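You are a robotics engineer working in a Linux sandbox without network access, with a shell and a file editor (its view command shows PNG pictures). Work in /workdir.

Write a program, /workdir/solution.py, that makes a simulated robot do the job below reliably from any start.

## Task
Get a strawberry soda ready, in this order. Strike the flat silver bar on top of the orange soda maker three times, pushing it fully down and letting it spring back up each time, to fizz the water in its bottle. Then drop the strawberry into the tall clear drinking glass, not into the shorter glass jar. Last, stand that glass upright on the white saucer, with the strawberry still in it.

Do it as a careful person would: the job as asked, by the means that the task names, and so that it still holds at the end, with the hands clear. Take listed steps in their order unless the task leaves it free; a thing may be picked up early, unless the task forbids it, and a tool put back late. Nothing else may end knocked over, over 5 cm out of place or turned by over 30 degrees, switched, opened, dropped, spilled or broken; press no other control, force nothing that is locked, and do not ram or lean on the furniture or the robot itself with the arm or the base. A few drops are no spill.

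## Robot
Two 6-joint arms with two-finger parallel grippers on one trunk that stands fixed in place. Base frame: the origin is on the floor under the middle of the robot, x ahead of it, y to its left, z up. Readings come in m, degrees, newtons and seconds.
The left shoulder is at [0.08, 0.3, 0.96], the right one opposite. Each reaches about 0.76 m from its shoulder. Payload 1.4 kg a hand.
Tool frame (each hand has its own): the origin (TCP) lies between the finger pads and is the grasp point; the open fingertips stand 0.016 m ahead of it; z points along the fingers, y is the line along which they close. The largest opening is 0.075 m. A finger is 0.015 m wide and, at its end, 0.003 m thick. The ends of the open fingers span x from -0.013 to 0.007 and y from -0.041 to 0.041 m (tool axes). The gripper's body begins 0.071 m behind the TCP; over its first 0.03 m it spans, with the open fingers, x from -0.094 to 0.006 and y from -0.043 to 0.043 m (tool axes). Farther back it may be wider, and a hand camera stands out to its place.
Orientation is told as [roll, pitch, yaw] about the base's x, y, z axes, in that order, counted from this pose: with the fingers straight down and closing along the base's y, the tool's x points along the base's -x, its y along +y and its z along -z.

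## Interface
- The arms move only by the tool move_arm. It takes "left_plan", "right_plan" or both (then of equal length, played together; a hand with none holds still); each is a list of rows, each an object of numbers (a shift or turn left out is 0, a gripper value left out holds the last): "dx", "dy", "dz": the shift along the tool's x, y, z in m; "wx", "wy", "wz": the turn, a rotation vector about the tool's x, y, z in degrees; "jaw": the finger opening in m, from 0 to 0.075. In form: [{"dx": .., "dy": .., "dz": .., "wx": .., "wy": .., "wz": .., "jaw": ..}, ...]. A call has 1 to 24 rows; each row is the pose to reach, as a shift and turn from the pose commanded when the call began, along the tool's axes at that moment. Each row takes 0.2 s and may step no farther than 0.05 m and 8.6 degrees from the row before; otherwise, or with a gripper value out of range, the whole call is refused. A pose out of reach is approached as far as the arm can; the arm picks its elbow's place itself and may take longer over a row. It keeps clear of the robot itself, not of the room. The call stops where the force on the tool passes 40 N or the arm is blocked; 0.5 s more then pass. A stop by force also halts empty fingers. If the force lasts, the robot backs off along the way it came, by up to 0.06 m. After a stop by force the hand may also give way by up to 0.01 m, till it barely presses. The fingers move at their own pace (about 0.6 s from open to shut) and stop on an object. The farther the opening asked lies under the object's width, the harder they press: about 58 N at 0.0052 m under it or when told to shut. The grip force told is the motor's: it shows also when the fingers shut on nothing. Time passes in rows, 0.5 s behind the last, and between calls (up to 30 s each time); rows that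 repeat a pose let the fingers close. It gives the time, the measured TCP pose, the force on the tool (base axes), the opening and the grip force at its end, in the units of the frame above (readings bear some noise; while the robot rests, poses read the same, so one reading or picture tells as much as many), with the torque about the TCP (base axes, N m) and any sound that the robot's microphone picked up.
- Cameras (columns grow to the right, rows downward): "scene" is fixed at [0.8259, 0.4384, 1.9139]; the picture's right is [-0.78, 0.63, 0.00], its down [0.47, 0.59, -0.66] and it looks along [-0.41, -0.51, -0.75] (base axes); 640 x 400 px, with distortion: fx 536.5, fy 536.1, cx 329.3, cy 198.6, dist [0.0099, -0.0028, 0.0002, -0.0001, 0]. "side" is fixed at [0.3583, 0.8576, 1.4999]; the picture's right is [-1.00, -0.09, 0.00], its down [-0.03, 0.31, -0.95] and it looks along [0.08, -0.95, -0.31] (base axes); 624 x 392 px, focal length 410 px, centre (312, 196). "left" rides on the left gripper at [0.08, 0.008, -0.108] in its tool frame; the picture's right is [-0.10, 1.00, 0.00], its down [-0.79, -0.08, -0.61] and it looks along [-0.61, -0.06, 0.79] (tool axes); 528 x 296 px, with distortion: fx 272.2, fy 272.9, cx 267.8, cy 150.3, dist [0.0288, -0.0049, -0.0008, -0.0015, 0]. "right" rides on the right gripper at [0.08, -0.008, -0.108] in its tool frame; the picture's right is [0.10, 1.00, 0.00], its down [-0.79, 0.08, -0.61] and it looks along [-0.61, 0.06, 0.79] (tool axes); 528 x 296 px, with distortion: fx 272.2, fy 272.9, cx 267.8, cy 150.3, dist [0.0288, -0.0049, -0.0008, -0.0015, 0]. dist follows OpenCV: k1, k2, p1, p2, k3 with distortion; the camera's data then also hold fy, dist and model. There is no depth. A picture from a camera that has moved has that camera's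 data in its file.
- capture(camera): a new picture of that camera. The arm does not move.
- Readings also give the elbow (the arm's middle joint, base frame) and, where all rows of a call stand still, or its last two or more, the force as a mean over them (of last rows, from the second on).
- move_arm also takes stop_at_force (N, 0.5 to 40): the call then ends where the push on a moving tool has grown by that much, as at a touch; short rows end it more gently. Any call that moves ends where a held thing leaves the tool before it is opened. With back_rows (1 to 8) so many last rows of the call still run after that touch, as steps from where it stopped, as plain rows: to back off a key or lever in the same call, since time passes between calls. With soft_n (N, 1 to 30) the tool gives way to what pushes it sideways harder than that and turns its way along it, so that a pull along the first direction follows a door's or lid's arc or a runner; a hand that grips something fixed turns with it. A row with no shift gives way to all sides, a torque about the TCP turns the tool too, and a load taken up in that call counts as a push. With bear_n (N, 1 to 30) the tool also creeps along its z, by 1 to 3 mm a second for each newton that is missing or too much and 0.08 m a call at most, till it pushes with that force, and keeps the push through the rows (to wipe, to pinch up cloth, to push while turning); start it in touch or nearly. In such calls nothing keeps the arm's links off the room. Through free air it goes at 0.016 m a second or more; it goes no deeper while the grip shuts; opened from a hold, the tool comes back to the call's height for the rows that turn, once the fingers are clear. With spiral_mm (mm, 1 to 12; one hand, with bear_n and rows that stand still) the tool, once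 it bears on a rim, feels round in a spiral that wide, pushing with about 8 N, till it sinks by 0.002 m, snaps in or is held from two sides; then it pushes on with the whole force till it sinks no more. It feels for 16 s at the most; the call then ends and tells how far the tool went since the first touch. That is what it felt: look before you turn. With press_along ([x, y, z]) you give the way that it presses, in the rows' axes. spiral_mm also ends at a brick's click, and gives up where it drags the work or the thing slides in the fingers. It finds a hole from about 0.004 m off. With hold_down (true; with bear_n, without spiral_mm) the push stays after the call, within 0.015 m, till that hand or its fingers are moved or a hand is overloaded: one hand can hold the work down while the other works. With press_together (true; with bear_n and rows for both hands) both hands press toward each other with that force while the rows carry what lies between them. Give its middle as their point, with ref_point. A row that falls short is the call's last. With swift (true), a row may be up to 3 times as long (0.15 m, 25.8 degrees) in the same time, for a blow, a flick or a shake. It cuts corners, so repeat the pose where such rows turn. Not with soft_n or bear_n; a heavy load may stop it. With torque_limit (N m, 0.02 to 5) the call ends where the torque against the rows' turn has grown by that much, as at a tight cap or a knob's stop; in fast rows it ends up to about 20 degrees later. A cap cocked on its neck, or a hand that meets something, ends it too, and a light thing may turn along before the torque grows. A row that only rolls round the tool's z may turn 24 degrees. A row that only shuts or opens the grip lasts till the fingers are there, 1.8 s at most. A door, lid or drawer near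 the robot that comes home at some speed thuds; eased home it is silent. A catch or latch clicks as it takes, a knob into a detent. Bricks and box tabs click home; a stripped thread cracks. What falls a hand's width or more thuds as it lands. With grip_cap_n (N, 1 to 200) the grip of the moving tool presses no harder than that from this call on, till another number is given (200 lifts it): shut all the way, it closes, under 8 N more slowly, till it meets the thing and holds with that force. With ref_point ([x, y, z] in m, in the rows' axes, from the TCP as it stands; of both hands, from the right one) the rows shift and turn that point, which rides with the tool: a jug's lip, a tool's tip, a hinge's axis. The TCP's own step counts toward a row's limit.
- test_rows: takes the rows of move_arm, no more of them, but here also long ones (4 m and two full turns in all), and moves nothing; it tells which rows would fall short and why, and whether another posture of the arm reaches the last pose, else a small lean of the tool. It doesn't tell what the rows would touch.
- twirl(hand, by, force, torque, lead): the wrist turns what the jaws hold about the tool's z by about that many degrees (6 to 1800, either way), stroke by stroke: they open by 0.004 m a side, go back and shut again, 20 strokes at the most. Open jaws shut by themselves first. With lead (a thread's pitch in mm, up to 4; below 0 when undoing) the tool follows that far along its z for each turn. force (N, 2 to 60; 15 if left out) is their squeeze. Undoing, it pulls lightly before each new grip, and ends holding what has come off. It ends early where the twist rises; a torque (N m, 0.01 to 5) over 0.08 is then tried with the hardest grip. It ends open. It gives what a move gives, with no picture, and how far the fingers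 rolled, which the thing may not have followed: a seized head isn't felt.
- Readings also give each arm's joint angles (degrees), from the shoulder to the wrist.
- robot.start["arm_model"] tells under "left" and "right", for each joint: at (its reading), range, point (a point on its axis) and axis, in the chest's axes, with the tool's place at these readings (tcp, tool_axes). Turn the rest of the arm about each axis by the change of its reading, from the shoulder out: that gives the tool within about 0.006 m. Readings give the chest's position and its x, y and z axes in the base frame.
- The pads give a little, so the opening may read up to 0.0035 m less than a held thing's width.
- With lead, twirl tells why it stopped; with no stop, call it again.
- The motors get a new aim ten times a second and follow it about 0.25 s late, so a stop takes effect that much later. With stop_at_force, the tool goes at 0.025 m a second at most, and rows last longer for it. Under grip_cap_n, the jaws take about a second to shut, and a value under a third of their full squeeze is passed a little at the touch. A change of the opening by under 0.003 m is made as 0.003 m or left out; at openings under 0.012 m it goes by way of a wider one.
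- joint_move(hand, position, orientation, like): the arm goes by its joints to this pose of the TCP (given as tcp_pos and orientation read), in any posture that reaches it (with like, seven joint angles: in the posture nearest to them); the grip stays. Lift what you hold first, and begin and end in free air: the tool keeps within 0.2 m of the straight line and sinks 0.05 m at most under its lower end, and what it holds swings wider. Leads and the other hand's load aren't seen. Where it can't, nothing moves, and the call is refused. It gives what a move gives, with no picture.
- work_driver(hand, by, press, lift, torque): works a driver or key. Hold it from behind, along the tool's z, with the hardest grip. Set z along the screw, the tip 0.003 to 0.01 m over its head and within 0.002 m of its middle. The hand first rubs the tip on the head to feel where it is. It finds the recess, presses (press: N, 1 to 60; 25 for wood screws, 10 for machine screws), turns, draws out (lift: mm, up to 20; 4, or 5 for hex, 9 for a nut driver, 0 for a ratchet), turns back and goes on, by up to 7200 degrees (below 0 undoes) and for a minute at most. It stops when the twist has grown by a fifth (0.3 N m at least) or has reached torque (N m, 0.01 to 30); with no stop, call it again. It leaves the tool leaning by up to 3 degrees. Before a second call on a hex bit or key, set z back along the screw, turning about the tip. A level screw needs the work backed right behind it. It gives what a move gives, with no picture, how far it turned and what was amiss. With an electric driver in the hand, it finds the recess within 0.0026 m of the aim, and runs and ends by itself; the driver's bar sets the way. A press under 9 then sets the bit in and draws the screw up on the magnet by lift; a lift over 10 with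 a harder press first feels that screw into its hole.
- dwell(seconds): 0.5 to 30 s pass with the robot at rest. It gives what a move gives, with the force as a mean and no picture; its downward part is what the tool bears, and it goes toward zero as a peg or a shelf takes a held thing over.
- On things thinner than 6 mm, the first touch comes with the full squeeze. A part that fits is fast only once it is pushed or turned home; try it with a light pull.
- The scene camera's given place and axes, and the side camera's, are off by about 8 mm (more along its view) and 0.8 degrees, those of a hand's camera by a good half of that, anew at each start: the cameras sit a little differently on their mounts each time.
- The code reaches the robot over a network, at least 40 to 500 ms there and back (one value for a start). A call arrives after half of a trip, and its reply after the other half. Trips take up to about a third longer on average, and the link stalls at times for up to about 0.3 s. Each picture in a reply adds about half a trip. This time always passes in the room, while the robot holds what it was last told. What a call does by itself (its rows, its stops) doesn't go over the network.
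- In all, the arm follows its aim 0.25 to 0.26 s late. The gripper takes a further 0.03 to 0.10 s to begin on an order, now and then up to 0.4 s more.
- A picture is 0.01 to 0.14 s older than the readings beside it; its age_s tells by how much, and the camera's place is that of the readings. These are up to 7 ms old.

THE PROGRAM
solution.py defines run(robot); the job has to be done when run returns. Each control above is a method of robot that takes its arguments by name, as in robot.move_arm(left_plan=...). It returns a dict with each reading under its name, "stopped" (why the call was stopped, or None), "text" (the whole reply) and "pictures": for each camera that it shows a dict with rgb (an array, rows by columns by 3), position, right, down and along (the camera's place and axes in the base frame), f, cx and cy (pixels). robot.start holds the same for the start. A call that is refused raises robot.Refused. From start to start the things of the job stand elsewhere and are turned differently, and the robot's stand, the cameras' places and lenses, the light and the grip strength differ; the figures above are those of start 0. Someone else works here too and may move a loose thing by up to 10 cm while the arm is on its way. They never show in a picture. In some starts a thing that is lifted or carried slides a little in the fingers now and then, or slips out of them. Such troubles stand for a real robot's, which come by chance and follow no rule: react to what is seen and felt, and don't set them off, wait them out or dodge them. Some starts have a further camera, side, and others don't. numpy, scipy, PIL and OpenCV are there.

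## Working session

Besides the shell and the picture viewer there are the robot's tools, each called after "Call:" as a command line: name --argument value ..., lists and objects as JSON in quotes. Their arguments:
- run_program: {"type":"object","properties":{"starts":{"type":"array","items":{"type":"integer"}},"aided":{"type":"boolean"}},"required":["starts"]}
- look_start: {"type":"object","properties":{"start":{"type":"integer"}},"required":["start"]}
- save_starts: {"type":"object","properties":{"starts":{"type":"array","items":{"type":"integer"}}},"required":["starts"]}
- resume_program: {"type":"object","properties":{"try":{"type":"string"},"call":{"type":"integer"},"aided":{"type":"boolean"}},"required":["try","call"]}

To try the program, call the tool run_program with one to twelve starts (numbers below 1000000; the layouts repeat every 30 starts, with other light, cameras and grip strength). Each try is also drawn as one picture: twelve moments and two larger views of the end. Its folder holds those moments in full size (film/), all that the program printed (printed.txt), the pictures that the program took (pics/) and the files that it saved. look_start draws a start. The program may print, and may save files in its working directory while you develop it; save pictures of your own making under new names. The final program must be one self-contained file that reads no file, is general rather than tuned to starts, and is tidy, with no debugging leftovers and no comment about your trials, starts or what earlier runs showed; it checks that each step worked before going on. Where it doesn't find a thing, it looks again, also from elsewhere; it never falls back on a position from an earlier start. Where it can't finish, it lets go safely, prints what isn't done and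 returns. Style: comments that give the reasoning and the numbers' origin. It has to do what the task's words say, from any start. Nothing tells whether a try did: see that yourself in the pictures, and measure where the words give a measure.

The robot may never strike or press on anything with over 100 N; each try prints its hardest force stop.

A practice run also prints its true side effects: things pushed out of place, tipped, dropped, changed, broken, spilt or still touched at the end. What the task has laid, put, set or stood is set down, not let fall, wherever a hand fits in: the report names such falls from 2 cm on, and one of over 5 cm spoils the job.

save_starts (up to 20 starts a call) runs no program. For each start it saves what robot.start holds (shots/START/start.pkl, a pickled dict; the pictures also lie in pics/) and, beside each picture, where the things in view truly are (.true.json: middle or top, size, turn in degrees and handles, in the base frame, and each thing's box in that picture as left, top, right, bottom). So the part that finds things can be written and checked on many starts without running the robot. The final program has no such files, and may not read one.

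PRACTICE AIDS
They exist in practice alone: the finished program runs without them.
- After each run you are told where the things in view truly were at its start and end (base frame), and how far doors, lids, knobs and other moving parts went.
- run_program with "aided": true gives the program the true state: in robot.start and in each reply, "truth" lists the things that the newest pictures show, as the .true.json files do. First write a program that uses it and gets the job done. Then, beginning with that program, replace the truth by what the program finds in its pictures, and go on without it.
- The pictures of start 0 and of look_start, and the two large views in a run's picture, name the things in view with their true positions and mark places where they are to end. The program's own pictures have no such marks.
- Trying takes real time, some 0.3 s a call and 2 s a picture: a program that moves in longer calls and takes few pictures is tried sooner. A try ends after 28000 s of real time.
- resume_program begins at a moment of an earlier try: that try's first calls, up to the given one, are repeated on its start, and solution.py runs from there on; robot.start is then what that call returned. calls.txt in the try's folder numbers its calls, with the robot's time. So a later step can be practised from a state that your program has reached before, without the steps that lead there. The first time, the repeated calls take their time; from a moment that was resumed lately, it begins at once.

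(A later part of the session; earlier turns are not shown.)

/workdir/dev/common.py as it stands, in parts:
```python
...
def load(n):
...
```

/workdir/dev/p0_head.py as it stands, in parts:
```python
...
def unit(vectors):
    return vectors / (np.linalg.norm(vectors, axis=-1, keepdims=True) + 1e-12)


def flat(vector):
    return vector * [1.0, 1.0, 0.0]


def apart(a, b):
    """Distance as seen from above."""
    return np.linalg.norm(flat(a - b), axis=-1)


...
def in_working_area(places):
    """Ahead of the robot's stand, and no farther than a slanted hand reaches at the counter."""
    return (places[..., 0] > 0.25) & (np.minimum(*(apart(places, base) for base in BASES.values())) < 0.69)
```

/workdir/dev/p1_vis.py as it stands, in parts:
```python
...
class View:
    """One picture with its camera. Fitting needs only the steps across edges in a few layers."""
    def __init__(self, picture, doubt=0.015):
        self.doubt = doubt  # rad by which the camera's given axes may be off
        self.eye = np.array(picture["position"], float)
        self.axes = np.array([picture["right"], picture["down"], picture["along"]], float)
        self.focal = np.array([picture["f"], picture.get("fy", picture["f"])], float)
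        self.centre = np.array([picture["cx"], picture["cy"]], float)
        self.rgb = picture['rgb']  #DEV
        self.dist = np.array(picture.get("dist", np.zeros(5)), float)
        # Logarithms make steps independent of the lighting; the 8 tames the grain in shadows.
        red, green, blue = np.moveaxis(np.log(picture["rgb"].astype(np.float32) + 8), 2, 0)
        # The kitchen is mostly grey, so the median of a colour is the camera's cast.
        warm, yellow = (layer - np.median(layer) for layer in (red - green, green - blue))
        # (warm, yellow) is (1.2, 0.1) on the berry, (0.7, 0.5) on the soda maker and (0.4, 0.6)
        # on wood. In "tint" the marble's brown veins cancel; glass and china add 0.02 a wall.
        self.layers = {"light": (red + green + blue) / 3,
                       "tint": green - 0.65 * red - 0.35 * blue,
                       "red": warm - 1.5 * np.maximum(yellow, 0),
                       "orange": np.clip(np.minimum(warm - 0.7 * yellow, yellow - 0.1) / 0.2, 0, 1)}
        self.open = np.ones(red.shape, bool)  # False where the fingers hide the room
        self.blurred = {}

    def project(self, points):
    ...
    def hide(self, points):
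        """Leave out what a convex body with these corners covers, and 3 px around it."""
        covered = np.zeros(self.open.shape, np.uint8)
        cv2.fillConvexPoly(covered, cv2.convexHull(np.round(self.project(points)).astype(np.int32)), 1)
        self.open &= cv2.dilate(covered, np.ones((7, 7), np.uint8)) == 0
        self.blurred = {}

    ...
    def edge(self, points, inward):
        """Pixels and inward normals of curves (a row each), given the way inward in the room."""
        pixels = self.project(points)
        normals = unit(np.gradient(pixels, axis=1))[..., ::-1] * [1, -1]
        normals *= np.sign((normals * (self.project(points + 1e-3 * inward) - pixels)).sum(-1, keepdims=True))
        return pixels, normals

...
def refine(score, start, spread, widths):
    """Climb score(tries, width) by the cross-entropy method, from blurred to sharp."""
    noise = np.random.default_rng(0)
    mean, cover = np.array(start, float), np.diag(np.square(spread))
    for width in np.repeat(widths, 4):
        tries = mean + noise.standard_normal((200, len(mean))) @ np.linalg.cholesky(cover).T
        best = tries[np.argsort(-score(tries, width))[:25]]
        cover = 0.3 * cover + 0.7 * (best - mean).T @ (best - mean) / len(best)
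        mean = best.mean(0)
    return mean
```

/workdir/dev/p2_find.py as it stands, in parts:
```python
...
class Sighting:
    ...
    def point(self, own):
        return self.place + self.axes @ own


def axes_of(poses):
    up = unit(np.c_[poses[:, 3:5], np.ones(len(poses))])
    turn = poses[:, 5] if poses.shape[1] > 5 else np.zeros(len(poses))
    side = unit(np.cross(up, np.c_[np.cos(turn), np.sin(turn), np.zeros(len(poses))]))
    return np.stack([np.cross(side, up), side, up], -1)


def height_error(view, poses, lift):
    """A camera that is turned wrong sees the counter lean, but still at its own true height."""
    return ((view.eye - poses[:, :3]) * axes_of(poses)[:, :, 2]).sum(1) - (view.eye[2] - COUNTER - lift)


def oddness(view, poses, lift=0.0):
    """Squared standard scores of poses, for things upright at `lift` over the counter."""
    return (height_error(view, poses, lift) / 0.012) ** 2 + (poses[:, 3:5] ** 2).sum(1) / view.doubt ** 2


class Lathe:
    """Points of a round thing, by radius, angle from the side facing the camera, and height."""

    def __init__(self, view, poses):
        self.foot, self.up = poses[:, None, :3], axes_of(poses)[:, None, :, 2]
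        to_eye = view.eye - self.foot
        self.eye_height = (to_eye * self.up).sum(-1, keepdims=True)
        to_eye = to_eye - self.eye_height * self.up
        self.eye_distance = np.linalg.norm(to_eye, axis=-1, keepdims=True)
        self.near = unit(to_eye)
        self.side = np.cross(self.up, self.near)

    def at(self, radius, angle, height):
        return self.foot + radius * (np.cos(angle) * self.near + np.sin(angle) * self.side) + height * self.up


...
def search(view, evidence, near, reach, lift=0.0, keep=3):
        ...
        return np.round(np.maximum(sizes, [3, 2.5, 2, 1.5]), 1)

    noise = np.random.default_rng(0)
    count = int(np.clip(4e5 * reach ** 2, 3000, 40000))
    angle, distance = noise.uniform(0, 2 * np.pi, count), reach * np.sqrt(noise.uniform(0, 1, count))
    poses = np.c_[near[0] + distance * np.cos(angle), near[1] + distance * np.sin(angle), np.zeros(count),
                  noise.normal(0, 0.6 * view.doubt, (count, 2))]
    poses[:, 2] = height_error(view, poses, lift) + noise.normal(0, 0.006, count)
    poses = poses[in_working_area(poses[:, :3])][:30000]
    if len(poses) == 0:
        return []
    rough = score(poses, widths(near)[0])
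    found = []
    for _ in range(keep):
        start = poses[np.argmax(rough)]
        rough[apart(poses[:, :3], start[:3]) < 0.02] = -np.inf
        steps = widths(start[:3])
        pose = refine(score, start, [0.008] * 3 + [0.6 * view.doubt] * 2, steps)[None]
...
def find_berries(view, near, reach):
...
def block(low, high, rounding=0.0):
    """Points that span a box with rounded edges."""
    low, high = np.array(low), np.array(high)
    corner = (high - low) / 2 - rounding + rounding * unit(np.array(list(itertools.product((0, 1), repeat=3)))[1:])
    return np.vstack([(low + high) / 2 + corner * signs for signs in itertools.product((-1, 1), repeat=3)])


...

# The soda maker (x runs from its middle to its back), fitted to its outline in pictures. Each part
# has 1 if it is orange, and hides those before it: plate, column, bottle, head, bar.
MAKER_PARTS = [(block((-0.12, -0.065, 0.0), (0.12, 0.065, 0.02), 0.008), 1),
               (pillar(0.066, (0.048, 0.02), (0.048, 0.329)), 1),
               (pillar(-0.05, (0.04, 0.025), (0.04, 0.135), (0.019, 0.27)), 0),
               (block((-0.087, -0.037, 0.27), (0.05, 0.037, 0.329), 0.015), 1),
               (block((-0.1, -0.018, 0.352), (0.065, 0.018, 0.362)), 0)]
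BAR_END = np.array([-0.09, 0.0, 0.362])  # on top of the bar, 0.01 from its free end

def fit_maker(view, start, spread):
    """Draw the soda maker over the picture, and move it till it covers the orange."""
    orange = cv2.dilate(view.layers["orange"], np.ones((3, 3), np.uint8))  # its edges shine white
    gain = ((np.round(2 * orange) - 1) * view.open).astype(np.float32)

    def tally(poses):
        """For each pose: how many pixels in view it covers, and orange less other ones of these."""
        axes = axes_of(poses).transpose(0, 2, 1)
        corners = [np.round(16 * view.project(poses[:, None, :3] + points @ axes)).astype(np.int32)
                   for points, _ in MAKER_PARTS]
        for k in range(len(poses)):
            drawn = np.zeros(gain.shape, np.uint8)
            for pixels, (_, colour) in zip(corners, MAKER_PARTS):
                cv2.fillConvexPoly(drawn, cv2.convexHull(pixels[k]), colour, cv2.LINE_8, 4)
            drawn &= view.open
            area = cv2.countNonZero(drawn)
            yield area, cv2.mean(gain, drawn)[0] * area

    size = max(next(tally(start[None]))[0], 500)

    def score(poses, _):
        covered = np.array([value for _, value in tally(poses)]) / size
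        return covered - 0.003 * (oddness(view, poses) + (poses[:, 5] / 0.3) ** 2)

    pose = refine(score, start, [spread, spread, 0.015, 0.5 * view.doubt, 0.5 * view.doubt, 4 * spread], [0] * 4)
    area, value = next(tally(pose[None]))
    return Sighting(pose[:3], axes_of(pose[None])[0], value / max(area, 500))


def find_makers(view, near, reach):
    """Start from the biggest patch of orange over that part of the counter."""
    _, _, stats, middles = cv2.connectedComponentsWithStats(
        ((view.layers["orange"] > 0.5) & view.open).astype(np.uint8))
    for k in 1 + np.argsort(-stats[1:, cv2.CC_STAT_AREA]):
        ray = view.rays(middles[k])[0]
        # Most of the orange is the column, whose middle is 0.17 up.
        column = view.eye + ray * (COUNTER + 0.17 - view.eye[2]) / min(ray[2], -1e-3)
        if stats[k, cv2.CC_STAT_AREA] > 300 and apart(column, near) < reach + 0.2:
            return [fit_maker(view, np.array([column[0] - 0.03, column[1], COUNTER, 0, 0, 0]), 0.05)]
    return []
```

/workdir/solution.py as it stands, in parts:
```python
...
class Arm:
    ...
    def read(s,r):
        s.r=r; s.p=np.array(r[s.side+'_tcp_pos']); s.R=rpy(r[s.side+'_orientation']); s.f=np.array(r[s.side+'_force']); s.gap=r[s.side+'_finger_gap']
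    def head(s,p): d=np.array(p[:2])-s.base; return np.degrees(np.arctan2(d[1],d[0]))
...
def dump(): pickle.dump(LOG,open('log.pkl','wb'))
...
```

```bash
cd /workdir/dev; python3 - <<'E'
s=open('p2_find.py').read()
a=s.index("def fit_maker(")
s=s[:a]+'''def find_makers(view, near, reach):
    """Draw the soda maker over the picture, and move it till it covers the orange."""
    orange = cv2.dilate(view.layers["orange"], np.ones((3, 3), np.uint8))  # its edges shine white
    gain = ((np.round(2 * orange) - 1) * view.open).astype(np.float32)
    size = np.count_nonzero(gain > 0)
    if size < 300:
        return []

    def tally(poses):
        """For each pose: the pixels in view that it covers, and of these the orange less the rest."""
        axes = axes_of(poses).transpose(0, 2, 1)
        corners = [np.round(16 * view.project(poses[:, None, :3] + points @ axes)).astype(np.int32)
                   for points, _ in MAKER_PARTS]
        for k in range(len(poses)):
            drawn = np.zeros(gain.shape, np.uint8)
            for pixels, (_, colour) in zip(corners, MAKER_PARTS):
                cv2.fillConvexPoly(drawn, cv2.convexHull(pixels[k]), colour, cv2.LINE_8, 4)
            drawn &= view.open
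            area = cv2.countNonZero(drawn)
            yield area, cv2.mean(gain, drawn)[0] * area

    def score(poses, _=None):
        # Its bottle faces the robot, give or take 0.3 rad.
        covered = np.array([value for _, value in tally(poses)]) / size
        return covered - 0.003 * (oddness(view, poses) + (poses[:, 5] / 0.3) ** 2)

    poses = np.pad(scatter(view, near, reach, 1500), ((0, 0), (0, 1)))
    spread = [0.02, 0.02, 0.012, 0.5 * view.doubt, 0.5 * view.doubt, 0.15]
    pose = refine(score, poses[np.argmax(score(poses))], spread, [None] * 4)[None]
    area, value = next(tally(pose))
    return [Sighting(pose[0, :3], axes_of(pose)[0], 0.8 * value / max(area, 1000))]
'''
old=s[s.index("    noise = np.random.default_rng(0)\n    count = int"):s.index("    poses = poses[in_working")]
s=s.replace(old,"    poses = scatter(view, near, reach, int(np.clip(4e5 * reach ** 2, 3000, 40000)), lift)\n")
s=s.replace("class Lathe:",'''def scatter(view, near, reach, count, lift=0.0):
    """Likely poses of something upright, strewn over a disc of the counter."""
    noise = np.random.default_rng(0)
    angle, distance = noise.uniform(0, 2 * np.pi, count), reach * np.sqrt(noise.uniform(0, 1, count))
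    poses = np.c_[near[0] + distance * np.cos(angle), near[1] + distance * np.sin(angle), np.zeros(count),
                  noise.normal(0, 0.6 * view.doubt, (count, 2))]
    poses[:, 2] = height_error(view, poses, lift) + noise.normal(0, 0.006, count)
    return poses


class Lathe:''')
s=s.replace("    poses = poses[in_working_area(poses[:, :3])][:30000]\n","    poses = poses[in_working_area(poses[:, :3])][:30000]  # cv2.remap takes under 32768 rows\n")
open('p2_find.py','w').write(s)
E
cat > p3_arm.py <<'E'


# ---------------------------------------------------------------------------------------------
# The arms. A hand's pose is (place of the TCP, tool axes as columns).
# ---------------------------------------------------------------------------------------------

FINGERS_DOWN = np.diag([-1.0, 1.0, -1.0])
CAMERA_AT = np.array([0.08, 0.0, -0.108])  # tool frame
TRAVEL_HEIGHT = 1.055                      # of the TCP: the fingertips pass 0.04 over the glass
WIDE_OPEN = 0.075

# From the robot's arm_model: first axis to shoulder, upper arm, forearm (set off from the elbow's
# zero by BEND), the link between the wrist's pitch and yaw, and that yaw axis in the tool frame.
SHOULDER, UPPER_ARM, FOREARM, BEND, WRIST_LINK = 0.02, 0.264, 0.2522, np.radians(13.76), 0.074
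WRIST_AT = np.array([-0.0438, 0.0, -0.1664])
# Joint ranges, less room for the corrections that come on top of a plan. The elbow's least angle
# keeps the arm from being stretched straight.
JOINTS_LOW = np.radians([-100, -70, 40, -83, -75, -108])
JOINTS_HIGH = np.radians([100, 105, 163, 83, 75, 108])

# One finger as the hand's camera sees it: (x, y beyond its inner face, z) in the tool frame.
FINGER_INNER = np.array([(-0.004, 0.0004, 0.016), (-0.013, -0.0012, 0.0), (-0.024, -0.0004, -0.0125),
                         (-0.035, 0.0012, -0.025), (-0.06, 0.0016, -0.04)])
FINGER_OUTER = np.array([(0.004, 0.0046, 0.015), (0.0045, 0.0066, 0.0), (0.005, 0.0122, -0.02),
                         (0.006, 0.0198, -0.04)])
FINGER_TIP = np.array([(0.003, 0.0, 0.016), (0.003, 0.003, 0.016)])
FINGER_ROOT = np.array([(x, y, -0.06) for x in (0.007, -0.08) for y in (0.0, 0.026)])


def toward(heading):
    return np.array([np.cos(np.radians(heading)), np.sin(np.radians(heading)), 0.0])


def attitude(heading, tilt):
    """Tool axes with a level grip, the fingers raised by `tilt` degrees from down toward `heading`."""
    return Rotation.from_euler("ZY", [heading, -tilt], degrees=True).as_matrix() @ FINGERS_DOWN


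def heading_and_tilt(axes):
    heading = np.degrees(np.arctan2(-axes[0, 1], axes[1, 1]))
    return heading, np.degrees(np.arctan2(axes[:, 2] @ toward(heading), -axes[2, 2]))


def turn_between(axes, other):
    """The rotation vector from one set of axes to another, in the former."""
    return Rotation.from_matrix(axes.T @ other).as_rotvec()


def straight(start, end, pace):
    """Poses on a straight line, at most `pace` apart and turning 190 degrees for each m of it."""
    turn = turn_between(start[1], end[1])
    count = int(np.ceil(max(np.linalg.norm(end[0] - start[0]), 0.3 * np.linalg.norm(turn), 1e-6) / pace))
    return [(start[0] + part * (end[0] - start[0]), start[1] @ Rotation.from_rotvec(part * turn).as_matrix())
            for part in np.arange(1, count + 1) / count]


def along(corners, count):
    """Evenly spaced points of a broken line."""
    way = np.r_[0, np.cumsum(np.linalg.norm(np.diff(corners, axis=0), axis=1))]
    return np.stack([np.interp(np.linspace(0, way[-1], count), way, column) for column in corners.T], 1)


def on_fingers(points, gap):
    """Points of the one finger, placed on each of the two."""
    return [(points + [0, gap / 2, 0]) * [1, hand, 1] for hand in (1, -1)]


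def hand_points(gap):
    """Points all over the hand, in the tool frame: fingers, body and wrist, camera on its stalk."""
    finger = np.vstack([along(FINGER_INNER, 9), along(FINGER_OUTER, 7), FINGER_ROOT])
    body = list(itertools.product(np.linspace(-0.094, 0.006, 6), np.linspace(-0.05, 0.05, 5), (-0.071, -0.1, -0.14)))
    stalk = along(np.array([(0.0, 0.0, -0.12), CAMERA_AT]), 5)
    return np.vstack([*on_fingers(finger, gap), body, stalk, block(CAMERA_AT - 0.02, CAMERA_AT + 0.02, 0.01)])


class Arm:
    """One arm. Its joints are soft, so it keeps apart what it was told (aim) and where it is."""

    def __init__(self, robot, side):
        self.robot, self.side, self.base = robot, side, BASES[side]
        self.outward = 1 if side == "left" else -1
        self.mount_error = np.zeros(3)  # where the camera sits, less where it is said to; tool frame
        self.read(robot.start)
        self.aim = self.place, self.axes

    def read(self, reply):
        self.place = np.array(reply[self.side + "_tcp_pos"], float)
        self.axes = Rotation.from_euler("xyz", reply[self.side + "_orientation"], degrees=True).as_matrix() @ FINGERS_DOWN
        self.gap = reply[self.side + "_finger_gap"]

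    # Geometry

    def heading_to(self, place):
        return np.degrees(np.arctan2(place[1] - self.base[1], place[0] - self.base[0]))

    def joints(self, place, axes):
        """Joint angles for a pose, elbow up. Beyond reach, those of the stretched arm."""
        wrist, fingers = place + axes @ WRIST_AT - self.base, axes[:, 2]
        out = unit(flat(wrist))
        across = np.cross(UP, out)
        pitch = np.arctan2(fingers @ out, fingers[2]) % (2 * np.pi)
        link = np.sin(pitch) * out + np.cos(pitch) * UP
        ahead, above = wrist @ out - WRIST_LINK * np.sin(pitch) - SHOULDER, wrist[2] - WRIST_LINK * np.cos(pitch)
        elbow = np.arccos(np.clip((ahead ** 2 + above ** 2 - UPPER_ARM ** 2 - FOREARM ** 2)
                                  / (2 * UPPER_ARM * FOREARM), -1, 1))
        shoulder = np.arctan2(ahead, above) - np.arctan2(FOREARM * np.sin(elbow), UPPER_ARM + FOREARM * np.cos(elbow))
        yaw = np.arcsin(np.clip(fingers @ across, -1, 1))
        unrolled = across * np.cos(yaw) - link * np.sin(yaw)
        roll = np.arctan2(np.cross(unrolled, axes[:, 1]) @ fingers, unrolled @ axes[:, 1])
        return np.array([np.arctan2(out[1], out[0]), shoulder, elbow + BEND, pitch - shoulder - elbow - BEND, yaw, roll])

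    def pose_at(self, joints):
        swing, shoulder, elbow, wrist, yaw, roll = joints
        out = toward(np.degrees(swing))
        upper, fore, link = (np.sin(angle) * out + np.cos(angle) * UP
                             for angle in (shoulder, shoulder + elbow - BEND, shoulder + elbow + wrist))
        fingers = link * np.cos(yaw) + np.cross(UP, out) * np.sin(yaw)
        unrolled = np.cross(UP, out) * np.cos(yaw) - link * np.sin(yaw)
        closing = unrolled * np.cos(roll) + np.cross(fingers, unrolled) * np.sin(roll)
        axes = np.stack([np.cross(closing, fingers), closing, fingers], 1)
        return self.base + SHOULDER * out + UPPER_ARM * upper + FOREARM * fore + WRIST_LINK * link - axes @ WRIST_AT, axes

    def reaches(self, place, axes):
        joints = self.joints(place, axes)
        return bool(np.all((JOINTS_LOW < joints) & (joints < JOINTS_HIGH)))

    def steepest(self, place, heading, least_tilt):
        """The pose here with the least tilt that is in reach (raised fingers reach farther), or None."""
        poses = ((place, attitude(heading, tilt)) for tilt in np.arange(least_tilt, 116, 5))
        return next((pose for pose in poses if self.reaches(*pose)), None)

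    def over(self, place, axes):
        """The pose at travelling height straight above this one, or None."""
        heading, tilt = heading_and_tilt(axes)
        return (self.steepest(flat(place) + TRAVEL_HEIGHT * UP, heading, tilt)
                or self.steepest(flat(place) + TRAVEL_HEIGHT * UP, self.heading_to(place), 20))

    def drawn_in(self, heading):
        """A pose from which the arm can swing round clear of all that stands on the counter."""
        return self.base + 0.25 * toward(heading) + 0.15 * UP, attitude(heading, 25)

    # Moving

    def follow(self, poses, jaw=None, **options):
        """Aim at the poses in turn. Gives the last reply; a stop ends it early."""
        for first in range(0, len(poses), 24):
            batch, (origin, axes) = poses[first:first + 24], self.aim
            rows = [dict(zip(("dx", "dy", "dz", "wx", "wy", "wz"),
                             map(float, [*axes.T @ (place - origin), *np.degrees(turn_between(axes, turned))])),
                         **({} if jaw is None else {"jaw": jaw})) for place, turned in batch]
            reply = self.robot.move_arm(**{self.side + "_plan": rows}, **options)
            self.read(reply)
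            # After a stop, or a row that fell short, the robot aims at where the hand has got to.
            cut_short = reply["stopped"] or "out of reach" in reply["text"]
            self.aim = (self.place, self.axes) if cut_short else batch[-1]
            if reply["stopped"]:
                break
        return reply

    def line(self, place, axes, pace=0.03, **options):
        return self.follow(straight(self.aim, (place, axes), pace), **options)

    def swing(self, place, axes, pace=0.04, **options):
        """Go by even turns of the joints: unlike a straight line, that never leaves the arm's reach."""
        start, end = self.joints(*self.aim), self.joints(place, axes)
        for count in itertools.count(1):
            poses = [self.aim] + [self.pose_at(joints) for joints in np.linspace(start, end, count + 1)[1:]]
            if all(len(straight(a, b, pace)) == 1 for a, b in zip(poses, poses[1:])):
                return self.follow(poses[1:], **options)

    def shift(self, place, axes=None, pace=0.02, **options):
        """Move the aim by what the hand lacks to this pose, which makes up for its sag."""
        turned = self.aim[1] if axes is None else axes @ self.axes.T @ self.aim[1]
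        return self.line(self.aim[0] + place - self.place, turned, pace, **options)

    def settle(self, place, axes=None, within=0.002):
        """Shift till the hand is there; the joints' friction swallows part of each small move."""
        for _ in range(6):
            if np.linalg.norm(place - self.place) < within or self.shift(place, axes)["stopped"]:
                break

    def set_jaw(self, jaw, **options):
        return self.follow([self.aim], jaw, **options)

    # Seeing

    def snapshot(self):
        return self.robot.capture(camera=self.side)["pictures"][self.side], self.place, self.axes, self.gap

    def view(self, picture, place, axes, gap):
        view = View(picture, doubt=0.055)  # the hand is turned 2 to 6 degrees off its reading
        view.eye += axes @ self.mount_error
        for finger in on_fingers(np.vstack([FINGER_INNER, FINGER_OUTER, FINGER_ROOT]), gap):
            view.hide(place + finger @ axes.T)
        return view

    def look(self):
        return self.view(*self.snapshot())

    def calibrate(self, snapshots):
        """Find where the camera sits on the hand, from the edges of the dark fingers."""
        views = [(View(picture), *rest) for picture, *rest in snapshots]
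        edges = ((along(FINGER_INNER, 16), (0, 1, 0)), (along(FINGER_OUTER, 20), (0, -1, 0)),
                 (along(FINGER_TIP, 3), (0, 0, -1)))

        def score(errors, width):
            steps = [view.step("light", view.edge(place + (points - errors[:, None]) @ axes.T,
                                                  axes @ (np.array(inward) * [1, hand, 1])), width)
                     for view, place, axes, gap in views for curve, inward in edges
                     for hand, points in zip((1, -1), on_fingers(curve, gap))]
            return np.tanh(-np.nan_to_num(np.hstack(steps)) / 0.8).mean(1)

        self.mount_error = refine(score, np.zeros(3), [0.006] * 3, [8, 4, 2, 1.5])
E
cat > p4_job.py <<'E'


# ---------------------------------------------------------------------------------------------
# The job
# ---------------------------------------------------------------------------------------------

class Unfinished(Exception):
    """The job can't be taken further."""


MAKER, BERRY, GLASS, SAUCER = "soda maker", "strawberry", "glass", "saucer"
FINDERS = {MAKER: find_makers, BERRY: find_berries, GLASS: find_glasses, SAUCER: find_saucers}
ENOUGH = {MAKER: 0.55, BERRY: 0.55, GLASS: 0.4, SAUCER: 0.45}  # the least scores of a close look
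COUNTER_MIDDLE = np.array([0.5, 0.0, COUNTER])
NUDGED = 0.14  # how far from its last place a thing is sought: someone's 0.1 m, and our own error

BERRY_JAW = 0.055
BERRY_PAD = np.array([-0.001, 0.0, 0.008])  # the spot of the pads that takes the berry; tool frame
BERRY_WAIST = 0.013                         # its height then, which leaves the tips 0.004 off the counter
GLASS_WAIST = 0.062  # over the glass's centre of weight, and the gripper's body clears the rim by 0.012
CARRY_LIFT = SAUCER_HEIGHT + 0.014


class Job:
    def __init__(self, robot):
        self.robot = robot
        self.arms = [Arm(robot, side) for side in BASES]
        self.working = None  # the arm that is out; the other is parked
        self.places = {}     # where each thing was last seen
        self.leads = {}      # other places where it may be, likeliest first
        self.left_to_do = ["strike the bar three times", "drop the strawberry into the glass",
                           "stand the glass on the saucer"]

    # Getting about

    def rise(self, arm):
        if arm.place[2] < TRAVEL_HEIGHT - 0.02:
            arm.line(*(arm.over(arm.place, arm.axes) or arm.drawn_in(arm.heading_to(arm.place))))

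    def park(self, arm):
        self.rise(arm)
        arm.swing(*arm.drawn_in(arm.heading_to(arm.place)))
        arm.swing(*arm.drawn_in(35 * arm.outward), jaw=WIDE_OPEN)
        self.working = None

    def travel(self, arm, place, axes, jaw=WIDE_OPEN):
        """Take an empty hand to a pose at travelling height or above."""
        if self.working not in (None, arm):
            self.park(self.working)
        self.working = arm
        self.rise(arm)
        here, there = arm.heading_to(arm.place), arm.heading_to(place)
        if abs(here - there) > 20 or abs(arm.place[2] - place[2]) > 0.1:
            arm.swing(*arm.drawn_in(here))
            arm.swing(*arm.drawn_in(there))
        if arm.swing(place, axes, jaw=jaw)["stopped"]:
            raise Unfinished(f"something is in the way of the {arm.side} arm")

    def nearest(self, place):
        return min(self.arms, key=lambda arm: apart(arm.base, place))

    def clearance(self, arm, poses, gap, but):
        """The least room between the hand at these poses and the things, bar one, or its own arm."""
        maker = self.places[MAKER]
        # Upright cylinders, as (place, radius, height over the counter).
        around = [(maker + [-0.05, 0, 0], 0.095, 0.02), (maker + [-0.05, 0, 0], 0.055, 0.365),
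                  (maker + [0.06, 0, 0], 0.06, 0.365), (arm.base, 0.05, 0.35)]
        sizes = {GLASS: (GLASS_RADIUS, GLASS_HEIGHT), SAUCER: (SAUCER_RADIUS, SAUCER_HEIGHT)}
        around += [(self.places[name], *size) for name, size in sizes.items()
                   if name != but and apart(self.places[name], self.places[but]) > size[0] - 0.01]
        points = np.vstack([place + hand_points(gap) @ axes.T for place, axes in poses])
        return min(np.maximum(apart(points, place) - radius, points[:, 2] - COUNTER - height).min()
                   for place, radius, height in around)

    # Looking

    def fixed_views(self):
        return [View(self.robot.capture(camera=camera)["pictures"][camera])
                for camera in ("scene", "side") if camera in self.robot.start["pictures"]]

    def survey(self):
        """Sweep the counter with each hand's camera, and list where the things may be."""
        views = []
        for arm in self.arms:
            snapshots = []
            for heading in (10, -20, -45):
                self.travel(arm, *arm.drawn_in(heading * arm.outward))
                snapshots.append(arm.snapshot())
            views += self.fixed_views()  # each pose of the arms hides another part from them
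            self.park(arm)
            if not arm.mount_error.any():
                arm.calibrate(snapshots + [self.first_snapshots[arm.side]])
            views += [arm.view(*snapshot) for snapshot in snapshots]
        for name, find in FINDERS.items():
            seen = [sighting for view in views for sighting in find(view, COUNTER_MIDDLE, 0.6)[:1 if name == MAKER else 3]]
            self.leads[name] = self.agree(seen, ENOUGH[name])

    @staticmethod
    def agree(sightings, enough):
        """Places that the sightings point to, those with the most support first."""
        places = np.array([sighting.place for sighting in sightings]).reshape(-1, 3)
        weights = np.array([max(sighting.score - enough, 0) ** 2 for sighting in sightings])
        close = apart(places[:, None], places[None]) < 0.06
        leads = []
        while weights.any() and len(leads) < 4:
            members = close[np.argmax(close @ weights)]
            leads.append(flat(np.average(places, 0, weights * members)) + COUNTER * UP)
            weights[members] = 0
        return leads

    def vantage(self, arm, name, place):
        """A pose whose camera has the thing whole in view, between and just under the fingertips."""
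        heading = arm.heading_to(place)
        if name == MAKER:
            return arm.steepest(place + BAR_END - 0.24 * toward(heading) - 0.04 * UP, heading, 50)
        middle, off_fingers = (GLASS_HEIGHT / 2, 28) if name == GLASS else (0.015, 23)
        for tilt in range(15, 56, 5):
            axes = attitude(heading, tilt)
            camera = axes @ CAMERA_AT
            back = (TRAVEL_HEIGHT + camera[2] - COUNTER - middle) * np.tan(np.radians(tilt + off_fingers))
            pose = flat(place - camera) - back * toward(heading) + TRAVEL_HEIGHT * UP, axes
            if arm.reaches(*pose):
                return pose
        return arm.drawn_in(heading)

    def spot(self, view, name, near=None, reach=NUDGED):
        """The thing in this picture near where it was, or None. Its place is kept."""
        found = FINDERS[name](view, self.places[name] if near is None else near, reach)
        note(name, [(s.place.round(3).tolist(), round(s.score, 2), round(s.share, 2)) for s in found], view=view, found=found)  #DEV
        if not found or found[0].score < ENOUGH[name] * max(found[0].share, 0.7):
            return None
        self.places[name] = found[0].place
        return found[0]

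    def inspect(self, name, arm=None):
        """Go and see the thing from close by: where it was, else by the leads, else after a new survey."""
        for fresh in (False, True):
            if fresh:
                self.survey()
            guesses = [self.places[name]] if name in self.places and not fresh else []
            for guess in guesses + self.leads[name]:
                for _ in range(3):
                    looker = arm or self.nearest(guess)
                    self.travel(looker, *(self.vantage(looker, name, guess) or looker.drawn_in(looker.heading_to(guess))))
                    view = looker.look()
                    seen = self.spot(view, name, guess)
                    if not seen:
                        break
                    if seen.share > 0.85 and apart(seen.place, guess) < 0.05:
                        return seen, view
                    guess = seen.place
        raise Unfinished(f"the {name} is nowhere to be seen")

    def get_ready(self):
        self.first_snapshots = {arm.side: (self.robot.start["pictures"][arm.side], arm.place, arm.axes, arm.gap)
                                for arm in self.arms}
        for arm in self.arms:
            # The hands may hang in front of the counter's edge, so first straight up.
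            arm.line(flat(arm.place) - [0.005, 0, 0] + max(arm.place[2], 1.01) * UP, attitude(0, 5))
            self.park(arm)
        self.survey()
        for name in FINDERS:
            if self.leads[name]:
                self.places[name] = self.leads[name].pop(0)
            else:
                self.inspect(name)
        note('places', self.places, self.leads)  #DEV

    # Fizzing

    def fizz(self):
        strikes = 0
        for _ in range(4):
            maker, _ = self.inspect(MAKER)
            arm = self.working
            heading = arm.heading_to(maker.point(BAR_END))
            forward = toward(heading)
            # A second look from just before the bar, where the hand's wrong tilt hardly matters.
            before = arm.steepest(maker.point(BAR_END) - 0.1 * forward - 0.015 * UP, heading, 65)
            if before is None:
                raise Unfinished("the bar is out of reach")
            arm.swing(*before, jaw=0.05)
            maker = self.spot(arm.look(), MAKER, reach=0.05)
            if maker:
                strikes += self.strike(arm, maker.point(BAR_END), heading, 3 - strikes)
            if strikes == 3:
                return
        raise Unfinished(f"only {strikes} of the strikes went home")

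    def strike(self, arm, bar, heading, wanted):
        """Strike with the flat underside of the fingers. Gives the number of full strikes."""
        # The fingers point a little up, so that they meet the bar at its very end, and are nearly
        # shut, so that it can't pass between them.
        raised = arm.steepest(bar + 0.012 * toward(heading) + 0.04 * UP, heading, 100)
        if raised is None:
            raise Unfinished("the bar is out of reach")
        backed_off = raised[0] - 0.09 * toward(heading), attitude(heading, 90)
        arm.swing(*backed_off, jaw=0.02)
        arm.line(*raised)
        arm.settle(raised[0], within=0.004)
        raised, strikes = arm.aim, 0
        while strikes < wanted:
            # The soft arm presses with about 1 N for each cm that it is held back. The bar stops
            # 0.02 down and needs 5 N there; an aim 0.075 beyond that leaves no doubt.
            down = raised[0] - 0.13 * UP, attitude(heading, 92)
            reply = arm.follow([down] * 2, swift=True)
            held_back, sunk = arm.place[2] - down[0][2], bar[2] - arm.place[2]
            note('strike', held_back, sunk, 'click' in reply['text'])  #DEV
            if sunk > 0.04:  # the fingers went past the bar: out from under it before going up
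                arm.line(arm.place - 0.09 * toward(heading), backed_off[1])
                break
            arm.line(*raised, pace=0.04)
            if "click" not in reply["text"] or held_back < 0.055:
                break
            strikes += 1
            if arm.place[2] < bar[2] + 0.015:  # not yet clear of the bar, which has to spring back
                arm.settle(bar + 0.012 * toward(heading) + 0.04 * UP, within=0.004)
        arm.line(*backed_off)
        return strikes

    # The strawberry

    def plan_berry_grip(self, arms):
        """The best (arm, gripping pose, pose just before it) that keeps the hand off the other things."""
        berry, best, least = self.places[BERRY], None, np.inf
        for arm, swerve, tilt in itertools.product(arms, range(-105, 106, 15), range(0, 51, 5)):
            axes = attitude(arm.heading_to(berry) + swerve, tilt)
            grip = berry + BERRY_WAIST * UP - axes @ BERRY_PAD, axes
            before = grip[0] - 0.04 * axes[:, 2], axes
            cost = abs(swerve) / 90 + abs(tilt - 20) / 45 + 3 * max(apart(arm.base, self.places[GLASS]) - 0.55, 0)
            if cost > least or not (arm.reaches(*grip) and arm.reaches(*before) and arm.over(*before)
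                                    and self.drop_pose(arm, self.places[GLASS], 0.0, 0.02)):
                continue
            way = [grip, *straight(grip, before, 0.02), *straight(before, arm.over(*before), 0.03)]
            room = self.clearance(arm, way, BERRY_JAW, but=BERRY)
            cost += 100 * max(0.025 - room, 0)
            if room > 0.002 and cost < least:
                best, least = (arm, grip, before), cost
        return best

    def drop_pose(self, arm, glass, short, above):
        """The pose that holds the berry `short` of the glass's axis and `above` its rim, or None."""
        heading = arm.heading_to(glass)
        pose = arm.steepest(glass - short * toward(heading) + (GLASS_HEIGHT + 0.06) * UP, heading, 15)
        if pose is None or heading_and_tilt(pose[1])[1] > 75:
            return None
        return glass - short * toward(heading) + (GLASS_HEIGHT + above) * UP - pose[1] @ BERRY_PAD, pose[1]

    def pick_berry(self):
        """Gives the arm that holds the berry, lifted, or None."""
        plan = self.plan_berry_grip(self.arms)
        _, view = self.inspect(BERRY, plan and plan[0])
        if apart(self.places[GLASS], self.places[BERRY]) < 0.13:
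            self.spot(view, GLASS, reach=0.05)  # in one picture, the room between the two is surest
        plan = self.plan_berry_grip([self.working]) or self.plan_berry_grip(self.arms)
        if plan is None:
            raise Unfinished("no hand can get at the strawberry")
        arm, grip, before = plan
        note('berry plan', arm.side, heading_and_tilt(grip[1]), arm.heading_to(grip[0]))  #DEV
        planned = self.places[BERRY]
        self.travel(arm, *arm.over(*before), jaw=BERRY_JAW)
        arm.line(before[0] + 0.01 * UP, before[1])
        for back in (0.04, 0.02):
            berry = self.spot(arm.look(), BERRY)
            if not berry or np.linalg.norm(berry.place - planned) > 0.03:
                arm.line(*before)
                return None
            target = grip[0] + berry.place - planned
            arm.settle(target - (back - 0.02) * grip[1][:, 2])
        # 4 N holds its few grams well and stays under the 7 N that would dent it.
        arm.set_jaw(0.0, grip_cap_n=4)
        note('berry gap', arm.gap)  #DEV
        if 0.018 < arm.gap < 0.036:
            stopped = arm.line(*before, pace=0.015)["stopped"] or arm.line(*arm.over(*before), pace=0.025)["stopped"]
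            if not stopped and arm.gap > 0.015:
                return arm
        arm.set_jaw(BERRY_JAW)
        arm.line(*before)
        return None

    def release_berry(self, arm):
        """Bring the berry over the glass and let go, if the glass is seen right under it."""
        for _ in range(4):
            expected = self.places[GLASS]
            pose = self.drop_pose(arm, expected, 0.04, 0.045)
            if pose is None or arm.swing(*pose, pace=0.025)["stopped"] or arm.gap < 0.015:
                return
            glass = self.spot(arm.look(), GLASS)
            if glass and apart(glass.place, expected) < 0.03:
                arm.settle(self.drop_pose(arm, glass.place, 0.0, 0.02)[0], within=0.003)
                if arm.gap > 0.015 and self.spot(arm.look(), GLASS, reach=0.02):
                    arm.set_jaw(arm.gap + 0.012)
                    return
                self.rise(arm)

    def berry_in_glass(self):
        glass, view = self.inspect(GLASS, self.working)
        for berry in find_berries(view, glass.place, 0.1):
            # Where the line of sight meets the level at which a berry lies in the glass. Inside,
            # that is within 0.014 of the axis; outside, 0.036 or more from it.
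            ray, up = berry.place + BERRY_RADIUS * UP - view.eye, glass.axes[:, 2]
            middle = glass.place + (GLASS_FLOOR + BERRY_RADIUS) * up
            off = np.linalg.norm(view.eye + ray * ((middle - view.eye) @ up) / (ray @ up) - middle)
            note('in glass?', off, berry.score)  #DEV
            if off < 0.026 and berry.score > 0.3:
                return True
        return False

    def drop_berry(self):
        for _ in range(8):
            if self.berry_in_glass():
                return
            arm = self.pick_berry()
            if arm:
                self.release_berry(arm)
        raise Unfinished("the strawberry won't go into the glass")

    # The glass

    def glass_poses(self, arm, foot, but):
        """The best (gripping pose, pose before it) for a glass that stands or is to stand here."""
        best, least = None, np.inf
        for swerve, tilt in itertools.product(range(-60, 61, 10), (50, 55, 60, 65)):
            heading = arm.heading_to(foot) + swerve
            grip = foot + GLASS_WAIST * UP, attitude(heading, tilt)
            before = grip[0] - 0.065 * toward(heading), grip[1]
            cost = abs(swerve) / 60 + abs(tilt - 55) / 10
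            # Sagging under the glass, the hand is aimed up to 0.025 higher than it carries.
            if cost > least or not (arm.reaches(grip[0] + (CARRY_LIFT + 0.025) * UP, grip[1])
                                    and arm.reaches(*before) and arm.over(*before)):
                continue
            room = self.clearance(arm, [grip, before], WIDE_OPEN, but)
            cost += 100 * max(0.02 - room, 0)
            if room > 0.002 and cost < least:
                best, least = (grip, before), cost
        return best

    def grip_glass(self, arm):
        """Slide the open fingers round the glass, with 0.003 to spare a side, and shut them."""
        planned = self.places[GLASS]
        grip, before = self.glass_poses(arm, planned, GLASS)
        forward = unit(grip[0] - before[0])
        self.travel(arm, *arm.over(*before))
        arm.line(before[0] + 0.005 * UP, before[1])
        for back in (0.055, 0.04, 0.0):
            glass = self.spot(arm.look(), GLASS, reach=NUDGED if back > 0.05 else 0.03)
            if not glass or np.linalg.norm(glass.place - planned) > 0.035:
                arm.line(*before)
                return False
            arm.settle(glass.point(GLASS_WAIST * UP) - (back + 0.002) * forward, within=0.0015 if back else 0.004)
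        arm.set_jaw(0.0, grip_cap_n=25)
        note('glass gap', arm.gap)  #DEV
        if arm.gap > 0.06:
            return True
        self.let_go_of_glass(arm)
        return False

    def let_go_of_glass(self, arm):
        arm.set_jaw(WIDE_OPEN)
        arm.shift(arm.place - 0.07 * toward(heading_and_tilt(arm.axes)[0]), pace=0.012)

    def carry_glass(self, arm, onto_saucer, goal):
        level, (heading, tilt) = arm.place[2], heading_and_tilt(arm.axes)
        held = attitude(heading, 0).T @ arm.axes  # as it was when the glass stood upright
        slack = arm.aim[0] - arm.place
        arm.settle(arm.place + CARRY_LIFT * UP, arm.axes, within=0.004)
        for _ in range(4):
            poses = self.glass_poses(arm, goal, SAUCER if onto_saucer else GLASS)
            heading = heading_and_tilt(poses[0][1])[0]
            axes = attitude(heading, 0) @ held
            over = flat(goal) + (level + CARRY_LIFT) * UP
            if not onto_saucer:
                break
            arm.shift(over - 0.04 * toward(heading), axes, pace=0.012)
            saucer = self.spot(arm.look(), SAUCER)
            if saucer:
                moved, goal = apart(saucer.place, goal), saucer.place
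                if moved < 0.03:
                    break
        arm.settle(flat(goal) + (level + CARRY_LIFT) * UP, axes, within=0.003)
        self.spot(arm.look(), SAUCER, reach=0.03)
        self.set_down(arm, goal, axes, level)

    def set_down(self, arm, goal, axes, level):
        """Lower till the hand no longer follows its aim, keeping it over the goal and the glass upright."""
        arm.settle(flat(goal) + (level + 0.018) * UP, axes, within=0.003)
        heights = [arm.place[2]]
        for _ in range(12):
            arm.shift(flat(goal) + (arm.place[2] - 0.006) * UP, axes)
            heights.append(arm.place[2])
            note('lower', arm.place[2] - level, arm.aim[0] - arm.place)  #DEV
            if len(heights) > 3 and heights[-3] - heights[-1] < 0.004:
                break
        self.places[GLASS] = flat(arm.place) + COUNTER * UP
        self.let_go_of_glass(arm)

    def glass_on_saucer(self):
        glass, view = self.inspect(GLASS, self.working)
        if apart(glass.place, self.places[SAUCER]) > 0.1:
            return False
        saucer = self.spot(view, SAUCER)
        note('on saucer?', saucer and apart(saucer.place, glass.place))  #DEV
        return bool(saucer) and apart(saucer.place, glass.place) < 0.016

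    def place_glass(self):
        for _ in range(6):
            if self.glass_on_saucer():
                return
            arms = sorted(self.arms, key=lambda arm: max(apart(arm.base, self.places[name]) for name in (GLASS, SAUCER)))
            arm = arms[0]
            self.inspect(SAUCER, arm)
            self.inspect(GLASS, arm)
            if self.grip_glass(arm):
                self.carry_glass(arm, True, self.places[SAUCER])
        raise Unfinished("the glass won't stand on the saucer")

    def do(self):
        self.get_ready()
        for step in (self.fizz, self.drop_berry, self.place_glass):
            step()
            self.left_to_do.pop(0)
        self.park(self.working)


def run(robot):
    job = Job(robot)
    try:
        job.do()
    except Unfinished as trouble:
        print(f"Not done: {'; '.join(job.left_to_do)} ({trouble}).")
E
cat > devtail.py <<'E'


# ---- development harness ----
import pickle, traceback, time
_LOG = []; _T = {}
def _fmt(x):
    if isinstance(x, (float, np.floating)): return f'{x:.4f}'
    if isinstance(x, np.ndarray): return str(x.round(4).tolist())
    if isinstance(x, dict): return '{' + ', '.join(f'{k}: {_fmt(v)}' for k, v in x.items()) + '}'
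    if isinstance(x, (list, tuple)): return '[' + ', '.join(map(_fmt, x)) + ']'
    return str(x)
_NAMES = {'glass': 'water glass', 'saucer': 'saucer', 'strawberry': 'strawberry', 'soda maker': 'soda maker lever'}
def note(*a, view=None, found=None):
    extra = ''
    if view is not None:
        _LOG.append(('spot', a[0], dict(eye=view.eye, picture=view.picture, open=np.packbits(view.open), doubt=view.doubt), [vars(f) for f in found], dict(_T)))
        if _NAMES[a[0]] in _T: extra = ' true ' + str(_T[_NAMES[a[0]]]['centre'])
    _LOG.append(('note', ' '.join(map(_fmt, a)) + extra))
class _Robot:
    def __init__(s, r): s.r = r; s.start = r.start; s.Refused = r.Refused; s.n = 0; _LOG.append(('call', 'start', {}, r.start)); s.truth(r.start)
    def truth(s, reply): _T.update({t['name']: t for t in reply.get('truth', [])})
    def __getattr__(s, name):
        def call(**kw):
            reply = getattr(s.r, name)(**kw); s.n += 1; s.truth(reply); _LOG.append(('call', name, kw, reply))
            return reply
        return call
_run = run
def run(robot):
    t0 = time.process_time()
    try: _run(_Robot(robot))
    except Exception: print(traceback.format_exc())
    finally:
        print('cpu', round(time.process_time() - t0)); pickle.dump(_LOG, open('log.pkl', 'wb'))
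E
cat > build.sh <<'E'
#!/bin/bash
# dev: with harness;  final: without
cd /workdir/dev
if [ "$1" = final ]; then cat p[0-9]_*.py | grep -v '#DEV' > ../solution.py; else cat p[0-9]_*.py devtail.py > ../solution.py; fi
python3 -c "import ast;ast.parse(open('/workdir/solution.py').read())" && wc -l ../solution.py
E
chmod +x build.sh; sed -i "s/self.rgb = picture\['rgb'\]  #DEV/self.rgb = picture['rgb']; self.picture = picture  #DEV/" p1_vis.py
cat > log.py <<'E'
import pickle,sys,numpy as np,glob
def getlog(d):
    d=d if '/' in d else sorted(glob.glob(f'/workdir/runs/*{d}'))[-1]
    return pickle.load(open(d+'/log.pkl','rb'))
if __name__=='__main__':
    L=getlog(sys.argv[1]); full=len(sys.argv)>2; n=-1; lo,hi=(map(int,sys.argv[2:4]) if len(sys.argv)>3 else (0,9999))
    for e in L:
        if e[0]=='call':
            n+=1; r=e[3]
            if e[1]=='move_arm' and lo<=n<=hi:
                side='left' if 'left_plan' in e[2] else 'right'
                ex=[l for l in r['text'].split('\n') if not l.startswith(('left_','right_','chest','time_s')) and 'joints allow' not in l and l.strip()]
                if full or ex or r['stopped']: print(f'  #{n} t{r["time_s"]}',side[0],len(e[2][side+'_plan']),r[side+'_tcp_pos'],r[side+'_orientation'],'gap',r[side+'_finger_gap'],r[side+'_grasp_force'],r['stopped'] or '',[x[:150] for x in ex] or '')
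        elif e[0]=='note' and lo<=n<=hi: print(f'#{n}',e[1][:230])
E
./build.sh
```

```text
1060 ../solution.py
```

Call:
run_program --starts '[4]' --aided true

```text
start 4: the program ran to its end; ended at 339 s after 215 calls; force stops 0; side effects: none; picture: runs/008_start4/film.png
truly, at the start (base frame, m): soda maker lever middle [0.766, 0.17, 1.245], turned to -0.0 degrees (shut 0.0, open 8.0); strawberry middle [0.456, 0.109, 0.905], turned -35.0 degrees; water glass middle [0.45, -0.013, 0.945], turned 76.0 degrees; saucer middle [0.576, 0.384, 0.902], turned 72.0 degrees; berry bowl middle [0.53, -0.55, 0.916], turned 90.0 degrees; utensil drawer middle [0.6, 0.4, 0.748], slid to 0.0 (shut 0.0, open 0.359); spoon drawer middle [0.601, -0.185, 0.748], slid to 0.0 (shut 0.0, open 0.359); scrub brush middle [0.51, 0.59, 0.925], turned 90.0 degrees; ice maker water jug middle [0.709, -0.306, 0.995], turned -90.0 degrees; ice bin middle [0.71, -0.194, 0.965], turned -90.0 degrees
truly, at the end (base frame, m): soda maker lever middle [0.766, 0.17, 1.245], turned to -0.0 degrees (shut 0.0, open 8.0); strawberry middle [0.629, 0.39, 0.902], turned -146.0 degrees; water glass middle [0.475, -0.081, 0.945], turned 76.0 degrees; saucer middle [0.556, 0.395, 0.902], turned 62.0 degrees; water filter tap middle [0.73, 0.417, 1.068], turned to -0.0 degrees (shut 0.0, open 90.0); scrub brush middle [0.51, 0.59, 0.925], turned 90.0 degrees; filtered water jug middle [0.765, 0.45, 0.964], turned -90.0 degrees; water filter crock middle [0.78, 0.45, 1.143], turned -90.0 degrees; soda maker bottle middle [0.73, 0.17, 1.012], turned -90.0 degrees; gravity water filter middle [0.78, 0.45, 0.989], turned -90.0 degrees; soda maker seal middle [0.73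, 0.17, 1.138], slid to -0.0 (shut 0.0, open 0.008); utensil drawer middle [0.6, 0.4, 0.748], slid to 0.0 (shut 0.0, open 0.359); berry bowl middle [0.53, -0.55, 0.916], turned 90.0 degrees; soda maker middle [0.78, 0.17, 1.055], turned -90.0 degrees; yogurt maker button middle [0.688, 0.68, 0.934], slid to -0.0 (shut 0.0, open 0.004); yogurt jar middle [0.58, 0.73, 0.933], turned -90.0 degrees
truly, parts that move: soda maker lever turns from 0 (shut) to 8 (open) degrees: -0 at the start, -0 to 2 on the way, -0 at the end; utensil drawer slides from 0 (shut) to 359 (open) mm: 0 at the start, 0 to 0 on the way, 0 at the end; spoon drawer slides from 0 (shut) to 359 (open) mm: 0 at the start, 0 to 0 on the way, 0 at the end; soda maker seal slides from 0 (shut) to 8 (open) mm: -0 at the start, -0 to 1.8 on the way, -0 at the end; water filter tap turns from 0 (shut) to 90 (open) degrees: -0 at the start, -0 to -0 on the way, -0 at the end; ice maker button slides from 0 (shut) to 4 (open) mm: -0 at the start, -0 to -0 on the way, -0 at the end; yogurt maker button slides from 0 (shut) to 4 (open) mm: -0 at the start, -0 to -0 on the way, -0 at the end; yogurt maker lid turns from 0 (shut) to 100 (open) degrees: -0 at the start, -0 to -0 on the way, -0 at the end
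Not done: drop the strawberry into the glass; stand the glass on the saucer (no hand can get at the strawberry).
cpu 67
```

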